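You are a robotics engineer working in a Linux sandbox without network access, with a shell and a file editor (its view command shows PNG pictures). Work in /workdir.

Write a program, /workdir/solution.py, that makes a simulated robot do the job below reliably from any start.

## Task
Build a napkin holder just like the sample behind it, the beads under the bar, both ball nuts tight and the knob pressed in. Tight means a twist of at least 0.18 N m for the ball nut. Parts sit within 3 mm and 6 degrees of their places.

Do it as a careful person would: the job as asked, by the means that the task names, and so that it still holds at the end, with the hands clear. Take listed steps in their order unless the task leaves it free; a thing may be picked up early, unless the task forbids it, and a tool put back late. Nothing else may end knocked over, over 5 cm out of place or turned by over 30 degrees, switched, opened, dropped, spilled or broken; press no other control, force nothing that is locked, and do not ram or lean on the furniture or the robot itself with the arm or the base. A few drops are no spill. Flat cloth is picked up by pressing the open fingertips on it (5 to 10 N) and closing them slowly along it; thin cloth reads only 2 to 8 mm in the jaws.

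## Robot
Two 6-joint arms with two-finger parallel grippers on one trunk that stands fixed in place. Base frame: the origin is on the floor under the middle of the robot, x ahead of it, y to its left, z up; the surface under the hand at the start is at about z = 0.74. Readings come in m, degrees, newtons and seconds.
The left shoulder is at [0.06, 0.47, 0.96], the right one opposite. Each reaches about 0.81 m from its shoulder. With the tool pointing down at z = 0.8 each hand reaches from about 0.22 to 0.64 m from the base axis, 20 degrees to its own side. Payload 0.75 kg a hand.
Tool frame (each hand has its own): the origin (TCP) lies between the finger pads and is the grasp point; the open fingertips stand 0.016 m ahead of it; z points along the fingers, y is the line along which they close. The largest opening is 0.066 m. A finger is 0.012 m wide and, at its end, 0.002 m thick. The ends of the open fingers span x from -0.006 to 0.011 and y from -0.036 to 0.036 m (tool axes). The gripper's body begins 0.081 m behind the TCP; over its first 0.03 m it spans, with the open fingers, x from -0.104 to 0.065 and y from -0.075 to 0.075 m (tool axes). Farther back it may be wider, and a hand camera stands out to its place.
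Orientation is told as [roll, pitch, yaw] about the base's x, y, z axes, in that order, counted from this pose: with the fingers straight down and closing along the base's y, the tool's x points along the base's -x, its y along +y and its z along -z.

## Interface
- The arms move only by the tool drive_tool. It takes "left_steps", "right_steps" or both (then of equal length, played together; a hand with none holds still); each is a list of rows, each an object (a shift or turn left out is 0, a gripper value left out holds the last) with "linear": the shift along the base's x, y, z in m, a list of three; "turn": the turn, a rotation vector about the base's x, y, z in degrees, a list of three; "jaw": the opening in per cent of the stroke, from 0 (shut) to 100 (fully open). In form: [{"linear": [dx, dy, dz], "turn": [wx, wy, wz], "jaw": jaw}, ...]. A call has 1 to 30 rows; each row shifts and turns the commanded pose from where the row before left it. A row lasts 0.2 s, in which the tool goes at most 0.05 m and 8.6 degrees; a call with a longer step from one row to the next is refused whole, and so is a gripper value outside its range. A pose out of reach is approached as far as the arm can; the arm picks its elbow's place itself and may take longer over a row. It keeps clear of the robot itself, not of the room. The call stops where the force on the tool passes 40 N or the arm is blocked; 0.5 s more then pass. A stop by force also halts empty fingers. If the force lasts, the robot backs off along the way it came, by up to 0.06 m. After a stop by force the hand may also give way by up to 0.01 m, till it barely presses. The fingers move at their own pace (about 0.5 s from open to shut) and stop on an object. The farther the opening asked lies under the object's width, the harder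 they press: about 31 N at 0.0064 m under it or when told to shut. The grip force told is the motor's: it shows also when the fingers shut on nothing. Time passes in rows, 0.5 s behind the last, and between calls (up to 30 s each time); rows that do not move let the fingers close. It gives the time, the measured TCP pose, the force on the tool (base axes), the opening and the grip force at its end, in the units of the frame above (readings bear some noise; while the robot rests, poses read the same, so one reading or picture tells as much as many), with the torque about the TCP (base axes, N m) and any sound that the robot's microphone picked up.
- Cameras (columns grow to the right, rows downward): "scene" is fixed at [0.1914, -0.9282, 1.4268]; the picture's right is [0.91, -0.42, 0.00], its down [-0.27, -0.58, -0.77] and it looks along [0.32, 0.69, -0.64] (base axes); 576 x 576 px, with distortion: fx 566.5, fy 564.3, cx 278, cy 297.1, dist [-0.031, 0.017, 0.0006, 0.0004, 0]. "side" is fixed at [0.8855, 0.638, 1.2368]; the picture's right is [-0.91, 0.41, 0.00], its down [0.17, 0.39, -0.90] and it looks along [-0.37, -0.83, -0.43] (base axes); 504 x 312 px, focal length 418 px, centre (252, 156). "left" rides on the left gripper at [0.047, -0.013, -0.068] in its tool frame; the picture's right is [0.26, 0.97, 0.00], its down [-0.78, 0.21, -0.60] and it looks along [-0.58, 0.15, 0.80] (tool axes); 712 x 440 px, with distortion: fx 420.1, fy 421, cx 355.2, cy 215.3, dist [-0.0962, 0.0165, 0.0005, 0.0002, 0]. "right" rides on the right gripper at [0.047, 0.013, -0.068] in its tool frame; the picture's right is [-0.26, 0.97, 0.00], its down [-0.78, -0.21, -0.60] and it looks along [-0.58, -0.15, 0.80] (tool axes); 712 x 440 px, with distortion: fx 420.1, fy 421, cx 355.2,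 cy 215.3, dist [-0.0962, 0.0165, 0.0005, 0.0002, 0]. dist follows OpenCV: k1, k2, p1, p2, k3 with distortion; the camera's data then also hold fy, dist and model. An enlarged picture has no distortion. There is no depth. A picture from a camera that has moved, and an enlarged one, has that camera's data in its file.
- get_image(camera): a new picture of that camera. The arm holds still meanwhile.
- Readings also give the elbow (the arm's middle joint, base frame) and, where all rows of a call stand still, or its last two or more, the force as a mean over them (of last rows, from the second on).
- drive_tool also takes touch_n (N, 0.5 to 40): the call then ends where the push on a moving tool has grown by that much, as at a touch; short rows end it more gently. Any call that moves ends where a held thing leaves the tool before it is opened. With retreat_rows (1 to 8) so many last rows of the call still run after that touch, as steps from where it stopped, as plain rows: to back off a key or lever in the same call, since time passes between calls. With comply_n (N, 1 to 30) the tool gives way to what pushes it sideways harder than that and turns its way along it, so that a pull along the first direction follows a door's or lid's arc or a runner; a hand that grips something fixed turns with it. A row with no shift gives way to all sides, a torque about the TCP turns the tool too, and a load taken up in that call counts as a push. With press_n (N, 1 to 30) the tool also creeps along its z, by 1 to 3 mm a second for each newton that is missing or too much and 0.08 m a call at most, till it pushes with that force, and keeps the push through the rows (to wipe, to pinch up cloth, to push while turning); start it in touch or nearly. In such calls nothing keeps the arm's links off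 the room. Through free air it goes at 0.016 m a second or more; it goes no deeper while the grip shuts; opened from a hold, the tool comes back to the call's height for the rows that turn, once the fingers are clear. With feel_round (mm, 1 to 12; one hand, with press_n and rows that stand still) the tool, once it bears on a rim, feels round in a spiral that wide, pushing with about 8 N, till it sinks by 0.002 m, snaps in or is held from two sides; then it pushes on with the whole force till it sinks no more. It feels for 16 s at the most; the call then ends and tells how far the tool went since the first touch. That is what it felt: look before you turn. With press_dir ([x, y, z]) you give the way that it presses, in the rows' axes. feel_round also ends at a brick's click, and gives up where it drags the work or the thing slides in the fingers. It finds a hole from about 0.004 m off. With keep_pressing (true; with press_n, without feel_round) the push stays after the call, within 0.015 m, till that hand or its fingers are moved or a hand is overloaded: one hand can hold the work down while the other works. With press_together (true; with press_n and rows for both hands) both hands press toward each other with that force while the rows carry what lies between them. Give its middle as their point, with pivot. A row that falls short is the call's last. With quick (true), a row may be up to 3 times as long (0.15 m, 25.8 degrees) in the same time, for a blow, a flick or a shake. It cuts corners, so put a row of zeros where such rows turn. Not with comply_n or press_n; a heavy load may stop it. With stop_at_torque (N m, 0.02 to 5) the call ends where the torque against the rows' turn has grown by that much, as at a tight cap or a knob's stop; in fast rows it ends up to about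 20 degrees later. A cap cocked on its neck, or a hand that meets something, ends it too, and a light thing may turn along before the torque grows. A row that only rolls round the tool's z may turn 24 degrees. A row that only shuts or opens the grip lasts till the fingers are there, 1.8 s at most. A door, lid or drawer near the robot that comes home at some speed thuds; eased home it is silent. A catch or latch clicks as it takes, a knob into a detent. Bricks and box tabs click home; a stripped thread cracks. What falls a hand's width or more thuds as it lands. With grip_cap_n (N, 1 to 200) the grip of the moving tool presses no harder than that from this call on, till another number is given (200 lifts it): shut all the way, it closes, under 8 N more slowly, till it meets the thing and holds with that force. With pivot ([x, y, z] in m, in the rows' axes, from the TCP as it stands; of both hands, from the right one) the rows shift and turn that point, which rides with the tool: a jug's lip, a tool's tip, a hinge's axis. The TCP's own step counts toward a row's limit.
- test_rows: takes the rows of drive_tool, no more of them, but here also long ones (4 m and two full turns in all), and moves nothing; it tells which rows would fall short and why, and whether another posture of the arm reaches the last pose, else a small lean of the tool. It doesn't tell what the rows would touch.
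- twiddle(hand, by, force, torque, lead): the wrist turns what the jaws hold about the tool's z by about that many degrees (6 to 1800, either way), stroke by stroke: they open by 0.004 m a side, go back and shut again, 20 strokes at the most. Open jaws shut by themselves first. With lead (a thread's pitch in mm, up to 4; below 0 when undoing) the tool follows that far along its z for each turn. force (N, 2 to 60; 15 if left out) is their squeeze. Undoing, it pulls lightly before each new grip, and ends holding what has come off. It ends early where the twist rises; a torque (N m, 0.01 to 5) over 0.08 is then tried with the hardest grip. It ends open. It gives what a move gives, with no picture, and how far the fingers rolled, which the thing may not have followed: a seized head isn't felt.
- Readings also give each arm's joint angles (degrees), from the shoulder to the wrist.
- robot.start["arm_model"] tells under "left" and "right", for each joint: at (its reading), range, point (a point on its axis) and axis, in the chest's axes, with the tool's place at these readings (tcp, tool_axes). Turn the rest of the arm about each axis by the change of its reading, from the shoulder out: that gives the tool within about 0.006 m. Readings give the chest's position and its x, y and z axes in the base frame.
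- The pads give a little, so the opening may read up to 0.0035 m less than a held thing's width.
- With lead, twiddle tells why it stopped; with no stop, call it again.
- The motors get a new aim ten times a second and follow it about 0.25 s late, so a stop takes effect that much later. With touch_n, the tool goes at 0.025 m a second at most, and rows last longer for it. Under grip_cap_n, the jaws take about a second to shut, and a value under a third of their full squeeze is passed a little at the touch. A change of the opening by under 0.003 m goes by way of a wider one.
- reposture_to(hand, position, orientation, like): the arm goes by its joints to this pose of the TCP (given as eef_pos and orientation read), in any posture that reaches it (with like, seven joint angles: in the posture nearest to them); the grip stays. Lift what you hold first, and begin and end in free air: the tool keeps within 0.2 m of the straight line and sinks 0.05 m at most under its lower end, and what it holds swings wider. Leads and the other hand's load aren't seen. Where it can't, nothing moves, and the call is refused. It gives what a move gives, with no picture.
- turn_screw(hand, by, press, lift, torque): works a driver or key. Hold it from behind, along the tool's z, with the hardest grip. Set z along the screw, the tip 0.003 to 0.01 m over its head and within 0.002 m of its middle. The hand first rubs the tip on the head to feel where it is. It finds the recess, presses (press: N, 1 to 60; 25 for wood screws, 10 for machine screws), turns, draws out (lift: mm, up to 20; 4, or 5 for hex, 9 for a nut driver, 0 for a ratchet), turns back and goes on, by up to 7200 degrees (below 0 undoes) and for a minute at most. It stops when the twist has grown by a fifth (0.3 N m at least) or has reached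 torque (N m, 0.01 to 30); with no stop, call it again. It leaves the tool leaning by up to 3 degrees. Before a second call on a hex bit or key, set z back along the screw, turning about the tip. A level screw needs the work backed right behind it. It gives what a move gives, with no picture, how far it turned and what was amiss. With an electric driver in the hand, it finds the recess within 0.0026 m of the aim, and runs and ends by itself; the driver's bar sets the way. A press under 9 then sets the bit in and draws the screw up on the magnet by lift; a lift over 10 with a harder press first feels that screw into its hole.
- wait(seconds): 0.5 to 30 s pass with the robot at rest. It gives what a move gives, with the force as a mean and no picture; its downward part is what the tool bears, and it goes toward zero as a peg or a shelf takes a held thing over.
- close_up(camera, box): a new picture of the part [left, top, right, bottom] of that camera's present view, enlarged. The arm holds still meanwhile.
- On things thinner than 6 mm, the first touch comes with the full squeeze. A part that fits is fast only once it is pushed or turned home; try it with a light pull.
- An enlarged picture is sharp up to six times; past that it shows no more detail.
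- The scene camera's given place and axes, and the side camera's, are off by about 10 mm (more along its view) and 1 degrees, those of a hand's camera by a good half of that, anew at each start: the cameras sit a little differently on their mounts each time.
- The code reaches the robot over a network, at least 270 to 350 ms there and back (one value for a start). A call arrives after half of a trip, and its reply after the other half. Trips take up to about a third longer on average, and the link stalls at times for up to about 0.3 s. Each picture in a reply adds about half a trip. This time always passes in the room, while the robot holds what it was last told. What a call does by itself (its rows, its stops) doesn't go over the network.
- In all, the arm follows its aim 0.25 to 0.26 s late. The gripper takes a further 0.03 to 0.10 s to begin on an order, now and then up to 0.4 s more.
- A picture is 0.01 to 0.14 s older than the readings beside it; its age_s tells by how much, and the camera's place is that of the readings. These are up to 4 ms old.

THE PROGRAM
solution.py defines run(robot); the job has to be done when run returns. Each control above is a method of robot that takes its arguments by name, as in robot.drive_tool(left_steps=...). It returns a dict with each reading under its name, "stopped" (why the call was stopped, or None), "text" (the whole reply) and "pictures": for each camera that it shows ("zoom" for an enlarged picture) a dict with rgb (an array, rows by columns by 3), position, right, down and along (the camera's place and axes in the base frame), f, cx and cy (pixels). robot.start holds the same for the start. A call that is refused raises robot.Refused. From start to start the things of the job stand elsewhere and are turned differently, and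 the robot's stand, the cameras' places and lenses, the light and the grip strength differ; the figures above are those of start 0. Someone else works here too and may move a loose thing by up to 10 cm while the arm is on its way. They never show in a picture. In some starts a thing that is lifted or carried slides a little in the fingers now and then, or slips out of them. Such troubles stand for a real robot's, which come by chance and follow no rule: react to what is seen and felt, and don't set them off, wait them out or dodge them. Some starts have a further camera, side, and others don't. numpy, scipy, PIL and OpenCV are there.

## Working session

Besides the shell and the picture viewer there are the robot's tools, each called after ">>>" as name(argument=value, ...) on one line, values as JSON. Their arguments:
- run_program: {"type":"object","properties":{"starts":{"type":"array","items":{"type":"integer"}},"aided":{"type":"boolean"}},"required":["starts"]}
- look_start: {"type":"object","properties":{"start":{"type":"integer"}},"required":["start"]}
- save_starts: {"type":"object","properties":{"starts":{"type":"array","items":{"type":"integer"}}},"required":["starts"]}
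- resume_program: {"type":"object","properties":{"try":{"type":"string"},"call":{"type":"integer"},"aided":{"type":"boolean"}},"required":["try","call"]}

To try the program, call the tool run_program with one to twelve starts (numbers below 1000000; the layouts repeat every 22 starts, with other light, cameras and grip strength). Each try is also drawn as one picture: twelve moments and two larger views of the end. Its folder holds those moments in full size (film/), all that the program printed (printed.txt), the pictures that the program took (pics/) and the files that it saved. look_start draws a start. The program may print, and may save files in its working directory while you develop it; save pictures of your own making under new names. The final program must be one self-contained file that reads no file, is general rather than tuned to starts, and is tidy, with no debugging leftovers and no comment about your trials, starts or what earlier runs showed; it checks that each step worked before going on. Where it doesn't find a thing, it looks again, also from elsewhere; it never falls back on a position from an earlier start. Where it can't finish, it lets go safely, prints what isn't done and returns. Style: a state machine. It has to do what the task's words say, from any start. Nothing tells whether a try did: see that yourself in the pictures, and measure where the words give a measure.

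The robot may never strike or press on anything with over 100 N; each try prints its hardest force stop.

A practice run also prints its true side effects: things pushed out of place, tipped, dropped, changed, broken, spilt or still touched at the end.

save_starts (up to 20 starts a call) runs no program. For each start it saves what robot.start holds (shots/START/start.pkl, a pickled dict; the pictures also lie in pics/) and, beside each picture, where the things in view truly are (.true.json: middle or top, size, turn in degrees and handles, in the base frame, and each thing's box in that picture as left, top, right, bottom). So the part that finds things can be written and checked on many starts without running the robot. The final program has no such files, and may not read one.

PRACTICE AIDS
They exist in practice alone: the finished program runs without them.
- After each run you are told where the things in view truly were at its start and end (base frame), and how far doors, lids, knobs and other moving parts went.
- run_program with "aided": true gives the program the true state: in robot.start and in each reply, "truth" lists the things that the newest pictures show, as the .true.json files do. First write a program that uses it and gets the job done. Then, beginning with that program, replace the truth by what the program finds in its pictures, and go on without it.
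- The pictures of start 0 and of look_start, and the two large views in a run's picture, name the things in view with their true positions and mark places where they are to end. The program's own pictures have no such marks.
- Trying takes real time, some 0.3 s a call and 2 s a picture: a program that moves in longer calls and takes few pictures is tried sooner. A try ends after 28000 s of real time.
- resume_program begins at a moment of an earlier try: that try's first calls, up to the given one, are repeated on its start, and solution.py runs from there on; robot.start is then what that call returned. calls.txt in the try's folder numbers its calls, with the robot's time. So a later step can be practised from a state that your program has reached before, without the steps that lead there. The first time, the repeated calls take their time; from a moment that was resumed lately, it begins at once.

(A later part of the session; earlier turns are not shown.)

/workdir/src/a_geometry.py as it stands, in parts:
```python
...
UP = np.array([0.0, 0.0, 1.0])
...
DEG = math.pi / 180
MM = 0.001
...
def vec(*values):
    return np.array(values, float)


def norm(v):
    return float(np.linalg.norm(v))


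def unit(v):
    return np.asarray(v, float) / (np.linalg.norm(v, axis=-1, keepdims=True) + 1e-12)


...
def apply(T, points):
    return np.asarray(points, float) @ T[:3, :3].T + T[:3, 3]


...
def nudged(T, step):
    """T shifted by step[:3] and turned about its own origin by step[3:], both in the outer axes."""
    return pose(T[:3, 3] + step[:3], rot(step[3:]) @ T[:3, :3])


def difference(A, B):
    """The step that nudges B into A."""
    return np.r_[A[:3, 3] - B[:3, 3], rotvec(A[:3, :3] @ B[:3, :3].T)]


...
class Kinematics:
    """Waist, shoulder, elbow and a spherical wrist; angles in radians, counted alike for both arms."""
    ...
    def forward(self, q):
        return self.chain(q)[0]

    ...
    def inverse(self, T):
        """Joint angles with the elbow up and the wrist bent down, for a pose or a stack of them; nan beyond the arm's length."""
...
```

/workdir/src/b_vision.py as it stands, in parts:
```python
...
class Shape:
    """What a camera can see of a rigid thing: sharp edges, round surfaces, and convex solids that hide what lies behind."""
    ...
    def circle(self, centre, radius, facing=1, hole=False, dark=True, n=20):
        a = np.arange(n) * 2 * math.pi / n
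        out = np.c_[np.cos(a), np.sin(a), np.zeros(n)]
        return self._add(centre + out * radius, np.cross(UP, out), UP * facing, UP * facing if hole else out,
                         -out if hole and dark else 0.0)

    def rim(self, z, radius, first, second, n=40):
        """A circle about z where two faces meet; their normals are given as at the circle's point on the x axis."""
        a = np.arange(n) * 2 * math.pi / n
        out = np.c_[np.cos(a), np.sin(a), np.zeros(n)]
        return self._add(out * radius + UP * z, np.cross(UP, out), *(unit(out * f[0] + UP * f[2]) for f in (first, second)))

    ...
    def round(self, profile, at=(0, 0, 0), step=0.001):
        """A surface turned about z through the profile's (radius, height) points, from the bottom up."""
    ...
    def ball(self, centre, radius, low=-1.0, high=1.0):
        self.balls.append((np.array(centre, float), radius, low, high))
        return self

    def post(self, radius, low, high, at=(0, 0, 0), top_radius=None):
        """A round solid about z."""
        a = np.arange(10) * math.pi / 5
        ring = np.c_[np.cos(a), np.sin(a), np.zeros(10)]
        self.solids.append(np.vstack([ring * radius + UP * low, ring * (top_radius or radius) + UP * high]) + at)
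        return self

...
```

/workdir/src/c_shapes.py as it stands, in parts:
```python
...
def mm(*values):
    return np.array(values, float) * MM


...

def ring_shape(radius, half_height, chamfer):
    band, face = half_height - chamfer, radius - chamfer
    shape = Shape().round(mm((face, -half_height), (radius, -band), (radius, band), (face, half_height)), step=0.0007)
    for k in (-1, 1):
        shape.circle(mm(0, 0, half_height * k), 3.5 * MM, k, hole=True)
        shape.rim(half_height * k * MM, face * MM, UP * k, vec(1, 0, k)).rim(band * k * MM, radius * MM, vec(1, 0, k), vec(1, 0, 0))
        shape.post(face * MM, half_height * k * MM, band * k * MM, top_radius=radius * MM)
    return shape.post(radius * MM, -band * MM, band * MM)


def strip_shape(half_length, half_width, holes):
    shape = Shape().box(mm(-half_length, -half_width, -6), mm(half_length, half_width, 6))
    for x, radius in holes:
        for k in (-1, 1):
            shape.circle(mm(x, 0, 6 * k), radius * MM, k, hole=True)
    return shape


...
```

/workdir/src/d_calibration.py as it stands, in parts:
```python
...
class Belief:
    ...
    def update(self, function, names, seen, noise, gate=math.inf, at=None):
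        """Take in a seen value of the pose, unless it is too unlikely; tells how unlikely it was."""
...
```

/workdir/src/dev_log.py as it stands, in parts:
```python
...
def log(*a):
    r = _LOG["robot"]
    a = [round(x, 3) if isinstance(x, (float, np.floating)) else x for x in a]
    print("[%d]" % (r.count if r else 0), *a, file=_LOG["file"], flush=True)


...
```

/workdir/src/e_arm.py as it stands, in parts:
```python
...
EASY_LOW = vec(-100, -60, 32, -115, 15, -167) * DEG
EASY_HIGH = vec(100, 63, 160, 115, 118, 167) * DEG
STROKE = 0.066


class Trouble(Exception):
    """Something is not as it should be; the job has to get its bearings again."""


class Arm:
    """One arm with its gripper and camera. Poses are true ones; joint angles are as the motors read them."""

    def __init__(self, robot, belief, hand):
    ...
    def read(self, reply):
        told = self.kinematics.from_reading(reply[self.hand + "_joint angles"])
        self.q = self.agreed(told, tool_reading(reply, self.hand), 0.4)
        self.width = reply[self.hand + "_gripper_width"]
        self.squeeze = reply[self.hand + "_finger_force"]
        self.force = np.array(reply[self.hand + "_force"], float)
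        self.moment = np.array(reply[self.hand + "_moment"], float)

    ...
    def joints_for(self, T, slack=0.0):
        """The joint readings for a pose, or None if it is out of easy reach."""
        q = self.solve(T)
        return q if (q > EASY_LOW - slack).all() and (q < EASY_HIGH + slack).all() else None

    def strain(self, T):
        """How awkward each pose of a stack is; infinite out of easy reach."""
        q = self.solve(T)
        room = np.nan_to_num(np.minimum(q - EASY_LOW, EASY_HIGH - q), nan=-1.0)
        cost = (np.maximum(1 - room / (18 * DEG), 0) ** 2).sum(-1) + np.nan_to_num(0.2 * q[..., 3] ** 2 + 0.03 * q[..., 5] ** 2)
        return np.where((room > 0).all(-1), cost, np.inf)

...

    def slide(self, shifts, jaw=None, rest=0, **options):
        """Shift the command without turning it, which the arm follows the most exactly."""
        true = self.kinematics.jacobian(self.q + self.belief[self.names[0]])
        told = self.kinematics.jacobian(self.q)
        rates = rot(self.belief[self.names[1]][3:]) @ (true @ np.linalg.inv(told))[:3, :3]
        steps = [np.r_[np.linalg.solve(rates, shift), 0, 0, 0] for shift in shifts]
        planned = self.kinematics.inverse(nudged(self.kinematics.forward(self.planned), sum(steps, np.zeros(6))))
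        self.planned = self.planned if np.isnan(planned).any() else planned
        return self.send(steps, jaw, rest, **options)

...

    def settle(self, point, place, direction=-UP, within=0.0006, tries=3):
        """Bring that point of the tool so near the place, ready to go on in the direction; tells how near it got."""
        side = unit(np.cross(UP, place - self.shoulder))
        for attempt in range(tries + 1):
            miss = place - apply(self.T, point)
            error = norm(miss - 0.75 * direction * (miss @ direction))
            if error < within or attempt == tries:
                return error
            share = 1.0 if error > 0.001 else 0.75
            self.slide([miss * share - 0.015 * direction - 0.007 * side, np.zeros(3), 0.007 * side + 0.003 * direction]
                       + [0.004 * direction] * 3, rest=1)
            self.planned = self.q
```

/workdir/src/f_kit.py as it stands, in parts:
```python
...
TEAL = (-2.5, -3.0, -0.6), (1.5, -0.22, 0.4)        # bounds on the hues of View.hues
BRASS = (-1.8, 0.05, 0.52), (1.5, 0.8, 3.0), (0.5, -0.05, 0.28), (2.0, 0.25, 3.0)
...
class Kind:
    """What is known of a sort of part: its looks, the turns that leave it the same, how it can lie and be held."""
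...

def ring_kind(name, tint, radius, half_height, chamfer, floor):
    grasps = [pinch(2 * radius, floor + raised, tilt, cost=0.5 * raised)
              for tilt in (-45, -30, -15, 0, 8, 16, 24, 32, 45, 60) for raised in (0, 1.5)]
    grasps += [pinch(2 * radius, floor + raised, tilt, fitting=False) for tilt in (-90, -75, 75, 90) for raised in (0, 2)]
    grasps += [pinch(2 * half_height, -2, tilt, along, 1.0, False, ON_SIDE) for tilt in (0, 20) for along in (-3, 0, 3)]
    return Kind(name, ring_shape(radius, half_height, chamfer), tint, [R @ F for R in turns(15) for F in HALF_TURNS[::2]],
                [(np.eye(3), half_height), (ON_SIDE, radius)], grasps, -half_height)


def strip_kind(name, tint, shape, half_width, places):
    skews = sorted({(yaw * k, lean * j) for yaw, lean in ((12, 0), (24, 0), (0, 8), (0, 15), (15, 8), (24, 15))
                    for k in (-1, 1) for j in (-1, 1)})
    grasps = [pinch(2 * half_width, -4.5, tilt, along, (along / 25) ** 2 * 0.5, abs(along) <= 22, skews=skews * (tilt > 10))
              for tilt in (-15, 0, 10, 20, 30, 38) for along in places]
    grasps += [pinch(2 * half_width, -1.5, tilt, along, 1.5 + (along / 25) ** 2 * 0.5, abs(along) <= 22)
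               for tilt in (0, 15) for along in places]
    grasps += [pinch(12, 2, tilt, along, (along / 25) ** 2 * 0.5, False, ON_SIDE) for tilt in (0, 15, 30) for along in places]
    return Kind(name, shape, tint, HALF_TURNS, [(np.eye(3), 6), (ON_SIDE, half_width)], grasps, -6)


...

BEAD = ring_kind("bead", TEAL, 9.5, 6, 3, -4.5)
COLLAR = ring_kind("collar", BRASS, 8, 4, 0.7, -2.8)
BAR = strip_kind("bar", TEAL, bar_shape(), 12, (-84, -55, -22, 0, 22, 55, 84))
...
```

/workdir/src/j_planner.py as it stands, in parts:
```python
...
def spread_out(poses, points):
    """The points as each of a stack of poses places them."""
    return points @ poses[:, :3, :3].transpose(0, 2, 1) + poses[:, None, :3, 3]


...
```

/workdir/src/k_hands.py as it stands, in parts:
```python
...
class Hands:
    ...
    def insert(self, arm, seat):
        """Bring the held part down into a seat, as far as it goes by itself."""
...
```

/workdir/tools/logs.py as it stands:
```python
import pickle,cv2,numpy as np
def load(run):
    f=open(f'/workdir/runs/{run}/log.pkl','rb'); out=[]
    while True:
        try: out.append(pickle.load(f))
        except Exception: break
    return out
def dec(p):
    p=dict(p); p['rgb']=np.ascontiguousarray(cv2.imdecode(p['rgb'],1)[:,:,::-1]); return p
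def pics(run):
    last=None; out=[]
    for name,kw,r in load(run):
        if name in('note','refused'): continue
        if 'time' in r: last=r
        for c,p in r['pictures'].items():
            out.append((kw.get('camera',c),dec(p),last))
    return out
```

View /workdir/view/out.png

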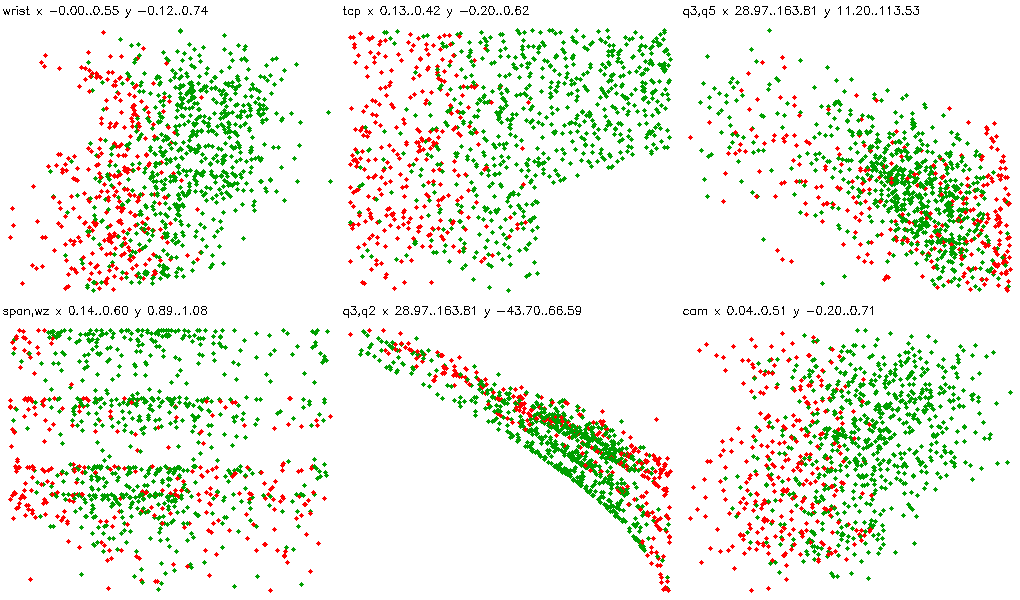

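```bash
cd /workdir/tools; cat > t_self2.py <<'EOF'
from lib import *
from scipy.optimize import differential_evolution
S=[]
for run,side in (('017_start18',1),('017_start21',-1)):
    out,kin=pickle.load(open(f'../runs/{run}/tests.pkl','rb')); K=Kinematics.__new__(Kinematics); vars(K).update(kin)
    for q,T,text in out:
        bad='fall short' in text and '5' in text.split('(')[0]
        if 'fall short' in text and not bad: continue
        S.append((bad,q,K.forward(q),side))
bad=np.array([s[0] for s in S]); Q=np.array([s[1] for s in S])/DEG; P=np.array([s[2] for s in S])
print('elbow',[(e,int(bad[(Q[:,2]>e)&(Q[:,2]<=e+4)].sum()),int(((Q[:,2]>e)&(Q[:,2]<=e+4)).sum())) for e in range(140,164,4)])
k=Q[:,2]<150; bad,P,Q=bad[k],P[k],Q[k]
def dist(x):
    pts=spread_out(P,np.array([[x[2],x[3]*j,x[4]] for j in(-1,1)]+[[x[5],0,x[6]],[x[7],0,x[8]]]))
    d=np.hypot(np.maximum(pts[...,0]-x[0],0),np.maximum(pts[...,2]-x[1],0))
    return (d-np.array([x[9],x[9],x[10],x[11]])).min(1)
def loss(x): 
    d=dist(x)*np.where(bad,1,-1); return np.logaddexp(0,d/0.003).sum()
r=differential_evolution(loss,[(0.05,.2),(.7,1.0),(-.05,.05),(0,.08),(-.2,0),(-.1,0),(-.2,0),(0,.1),(-.2,0),(0,.12),(0,.12),(0,.12)],seed=1,maxiter=250,popsize=12,tol=1e-4)
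print(r.x*1e3,r.fun); d=dist(r.x); print('wrong',((d<0)!=bad).sum(),len(bad),np.sort(d[bad])[-8:]*1e3,np.sort(d[~bad])[:8]*1e3)
for z in (0,-.03,-.06,-.09,-.12,-.15):
  for x in (0,-.015,-.03):
    p=spread_out(P,np.array([[x,0,z]]))[:,0]; 
    for z0 in (.8,.84,.88):
        d=np.hypot(np.maximum(p[:,0]-.1,0),np.maximum(p[:,2]-z0,0)); t=np.sort(d[bad])[-2]
        if (d[~bad]<t).sum()<110: print(z,x,z0,round(t,3),(d[~bad]<t).sum())
EOF
python3 t_self2.py
```

```text
elbow [(140, 10, 57), (144, 17, 43), (148, 12, 41), (152, 20, 34), (156, 35, 41), (160, 34, 40)]
[ 182.6   863.84    3.82   40.66   -9.3   -40.66 -148.72   28.09 -114.55   13.03   45.18   23.19] 50.72187631357134
wrong 17 863 [ 3.65  3.82  4.81  5.99  6.5   7.85  8.3  10.12] [-13.04 -13.03  -6.21  -5.21  -4.9   -4.03  -3.28  -2.36]
-0.06 0 0.8 0.167 103
-0.06 -0.015 0.8 0.163 85
-0.06 -0.015 0.84 0.15 95
-0.06 -0.03 0.8 0.165 86
-0.09 -0.015 0.84 0.16 85
-0.09 -0.015 0.88 0.149 94
-0.09 -0.03 0.84 0.165 106
```

```bash
cd /workdir/tools; cat >> t_self2.py <<'EOF'
out,kin=pickle.load(open(f'../runs/017_start18/tests.pkl','rb')); K=Kinematics.__new__(Kinematics); vars(K).update(kin)
o=np.argsort(-np.where(bad,d if 0 else dist(r.x),-1))[:8]
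for i in o: print(P[i][:3,3],P[i][:3,2],P[i][:3,0],Q[i])
P=K.forward(vec(64.7,13.4,139,-56,31.5,121.5)*DEG*K.signs)[None]; print(dist(r.x),P[0])
EOF
python3 t_self2.py | tail -12; grep "STATE pick" -A1 ../runs/015_start18/out.txt | head -3;  python3 t_calls.py 015_start18 149 149 x
```

```text
[ 0.25 -0.26  0.78] [ 0.14 -0.4  -0.91] [-0.3   0.86 -0.42] [ 61.37  22.68 124.67 -23.11  52.35 149.79]
[0.17 0.46 0.88] [-0.54 -0.26 -0.8 ] [ 0.72  0.35 -0.6 ] [ 10.08  -7.56 146.27  -9.81  77.18 169.18]
[0.23 0.08 0.78] [ 0. -0. -1.] [-0.82  0.57 -0.  ] [ 72.87  58.46  48.29  -0.2   73.31 107.44]
[0.2  0.5  0.88] [-0.34 -0.66 -0.67] [ 0.31  0.59 -0.74] [ 38.04   5.07 138.17 -18.26  82.54 165.42]
[ 0.23 -0.29  0.76] [-0.05  0.03 -1.  ] [ 0.82 -0.57 -0.06] [  43.53   14.14  143.23    8.48   23.57 -109.7 ]
[ 0.22 -0.01  0.76] [-0.18 -0.16 -0.97] [ 0.73  0.64 -0.23] [  67.99   50.47   69.71    6.32   72.12 -156.1 ]
[ 0.23 -0.21  0.78] [ 0.11 -0.03 -0.99] [-0.95  0.28 -0.11] [ 62.01  16.6  130.52 -11.99  32.14  88.53]
[0.23 0.09 0.78] [-0.16  0.18 -0.97] [-0.63  0.74  0.24] [-63.95  37.1   92.12  -3.78  64.39 -12.19]
[-0.] [[-0.88 -0.13  0.45  0.26]
 [-0.11  0.99  0.06  0.24]
 [-0.45  0.01 -0.89  0.79]
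 [ 0.    0.    0.    1.  ]]
[31] STATE pick t=60 cpu=13
[31] go left [0.26 0.25 0.78] room 40 1 1
--
149 l 6 cmd [ -0.4  -0.4 -21.9] [0. 0. 0.] got [ 0.1  0.4 -1.5] q [ 75.1  27.7 124.2 -50.7  62.5 151.1] F [-0.6  0.4  1.9] w29.1 t299.3 
     ["left hand out of reach, approached as far as the arm can: row 1 (row 1: the arm would meet the robot's body; short by 0.003 m and 0.0 degrees)", "left joints allow a turn about the tool's z of: [10.0, 0.0]"]
```

```bash
cd /workdir; python3 - <<'EOF'
import re
def sub(path, old, new, count=1):
    s=open(path).read(); assert old in s, (path, old); open(path,'w').write(s.replace(old,new,count))
open('tools/ed.py','w').write('''def sub(path, old, new):
    path='/workdir/src/'+path; s=open(path).read(); assert s.count(old)==1, (path, s.count(old), old); open(path,'w').write(s.replace(old,new))
def between(path, start, end, new):
    path='/workdir/src/'+path; s=open(path).read(); assert s.count(start)==1,(path,s.count(start),start); a=s.index(start); b=s.index(end,a+1) if end else len(s); open(path,'w').write(s[:a]+new+s[b:])
''')
import sys; sys.path.insert(0,'tools'); from ed import *
# shapes
sub('c_shapes.py','''def strip_shape(''','''def bead_shape():
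    shape = Shape().ball(mm(0, 0, 0), 9.22 * MM, -6 * MM, 6 * MM)
    for k in (-1, 1):
        shape.circle(mm(0, 0, 6 * k), 3.4 * MM, k, hole=True).rim(6 * k * MM, 7 * MM, UP * k, vec(1, 0, 0.8 * k))
        shape.post(7 * MM, 6 * k * MM, 0, top_radius=9.2 * MM)
    return shape


def strip_shape(''')
between('c_shapes.py','def ring_shape(','def bead_shape','''def collar_shape():
    shape = Shape().round(mm((7.3, -4), (8, -3.3), (8, 3.3), (7.3, 4)), step=0.0007)
    for k in (-1, 1):
        shape.circle(mm(0, 0, 4 * k), 3.5 * MM, k, hole=True)
        shape.rim(4 * k * MM, 7.3 * MM, UP * k, vec(1, 0, k)).rim(3.3 * k * MM, 8 * MM, vec(1, 0, k), vec(1, 0, 0))
        shape.post(7.3 * MM, 4 * k * MM, 3.3 * k * MM, top_radius=8 * MM)
    return shape.post(8 * MM, -3.3 * MM, 3.3 * MM)


''')
sub('f_kit.py','def ring_kind(name, tint, radius, half_height, chamfer, floor):','def ring_kind(name, tint, shape, radius, half_height, floor):')
sub('f_kit.py','Kind(name, ring_shape(radius, half_height, chamfer), tint,','Kind(name, shape, tint,')
sub('f_kit.py','ring_kind("bead", TEAL, 9.5, 6, 3, -4.5)','ring_kind("bead", TEAL, bead_shape(), 9.4, 6, -4.5)')
sub('f_kit.py','ring_kind("collar", BRASS, 8, 4, 0.7, -2.8)','ring_kind("collar", BRASS, collar_shape(), 8, 4, -2.8)')
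# arm
sub('e_arm.py','EASY_HIGH = vec(100, 63, 160, 115, 118, 167) * DEG','EASY_HIGH = vec(100, 63, 150, 115, 118, 167) * DEG')
sub('e_arm.py','''STROKE = 0.066
''','''STROKE = 0.066
BEAM = vec(0.183, 0.864)                                    # the front and the top of the beam that carries the shoulders
HAND_BALLS = mm((4, -41, -9, 13), (4, 41, -9, 13), (-41, 0, -149, 45), (28, 0, -115, 23))


def clear_of_beam(T):
    """How far the hand is from the robot's beam, at a pose or a stack of them."""
    centres = T[..., ::2, :3] @ HAND_BALLS[:, :3].T + T[..., ::2, 3:]
    return (np.linalg.norm(np.maximum(centres - BEAM[:, None], 0), axis=-2) - HAND_BALLS[:, 3]).min(-1)
''')
sub('e_arm.py','''        return q if (q > EASY_LOW - slack).all() and (q < EASY_HIGH + slack).all() else None''',
'''        return q if (q > EASY_LOW - slack).all() and (q < EASY_HIGH + slack).all() and clear_of_beam(T) > 0.003 else None''')
sub('e_arm.py','''        room = np.nan_to_num(np.minimum(q - EASY_LOW, EASY_HIGH - q), nan=-1.0)
''','''        room = np.nan_to_num(np.minimum(q - EASY_LOW, EASY_HIGH - q), nan=-1.0)
        room = np.concatenate([room, 15 * (clear_of_beam(T)[..., None] - 0.012)], -1)
''')
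sub('e_arm.py','''    def slide(self, shifts, jaw=None, rest=0, **options):
        """Shift the command without turning it, which the arm follows the most exactly."""''','''    def slide(self, shifts, jaw=None, rest=0, turn=np.zeros(3), **options):
        """Shift the command, a row for each shift; the first row also makes the turn."""''')
sub('e_arm.py','''        planned = self.kinematics.inverse(nudged(self.kinematics.forward(self.planned), sum(steps, np.zeros(6))))''',
'''        steps[0][3:] = turn
        planned = self.kinematics.inverse(nudged(self.kinematics.forward(self.planned), sum(steps)))''')
between('e_arm.py','    def settle(',None,'''    def settle(self, T, point, within, span=0.0):
        """Bring a point of the tool so near over where the pose T has it, ready to go down; span weighs the tool's turn.

        The joints stick and slip, so the tool comes in afresh, always from the same side, until it happens to stop right."""
        place = apply(T, point)
        side = unit(np.cross(UP, place - self.shoulder))
        for attempt in range(8):
            miss, turn = place - apply(self.T, point), difference(T, self.T)[3:]
            if norm(np.r_[miss[:2], 0.15 * miss[2], span * turn * vec(0.3, 0.3, 1)]) < within * (1 + 0.08 * attempt):
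                break
            share, turn = (1.0, 0.75, 0.55)[min(attempt, 2)], turn * (norm(turn) > 0.3 * DEG)
            miss = place - apply(nudged(self.T, np.r_[0, 0, 0, turn]), point)
            self.slide([0.018 * UP, miss * share - 0.007 * side, np.zeros(3), 0.007 * side - 0.006 * UP] + [-0.004 * UP] * 3,
                       rest=1, turn=turn * share)
            self.planned = self.q
        log("  settle", attempt, miss * 1e3, difference(T, self.T)[3:] / DEG)  #dbg
''')
EOF
grep -n "ring_shape" -r src tools | head
```

```text
tools/t_col.py:4:SH={'teal bead':ring_shape(9.5,6,3),'brass collar':ring_shape(8,4,.7),'top rail':rail_shape(),'teal weight bar':bar_shape(),'dark spindle':spindle_shape(),'pale spindle':spindle_shape(),'name plate':plate_shape()}
```

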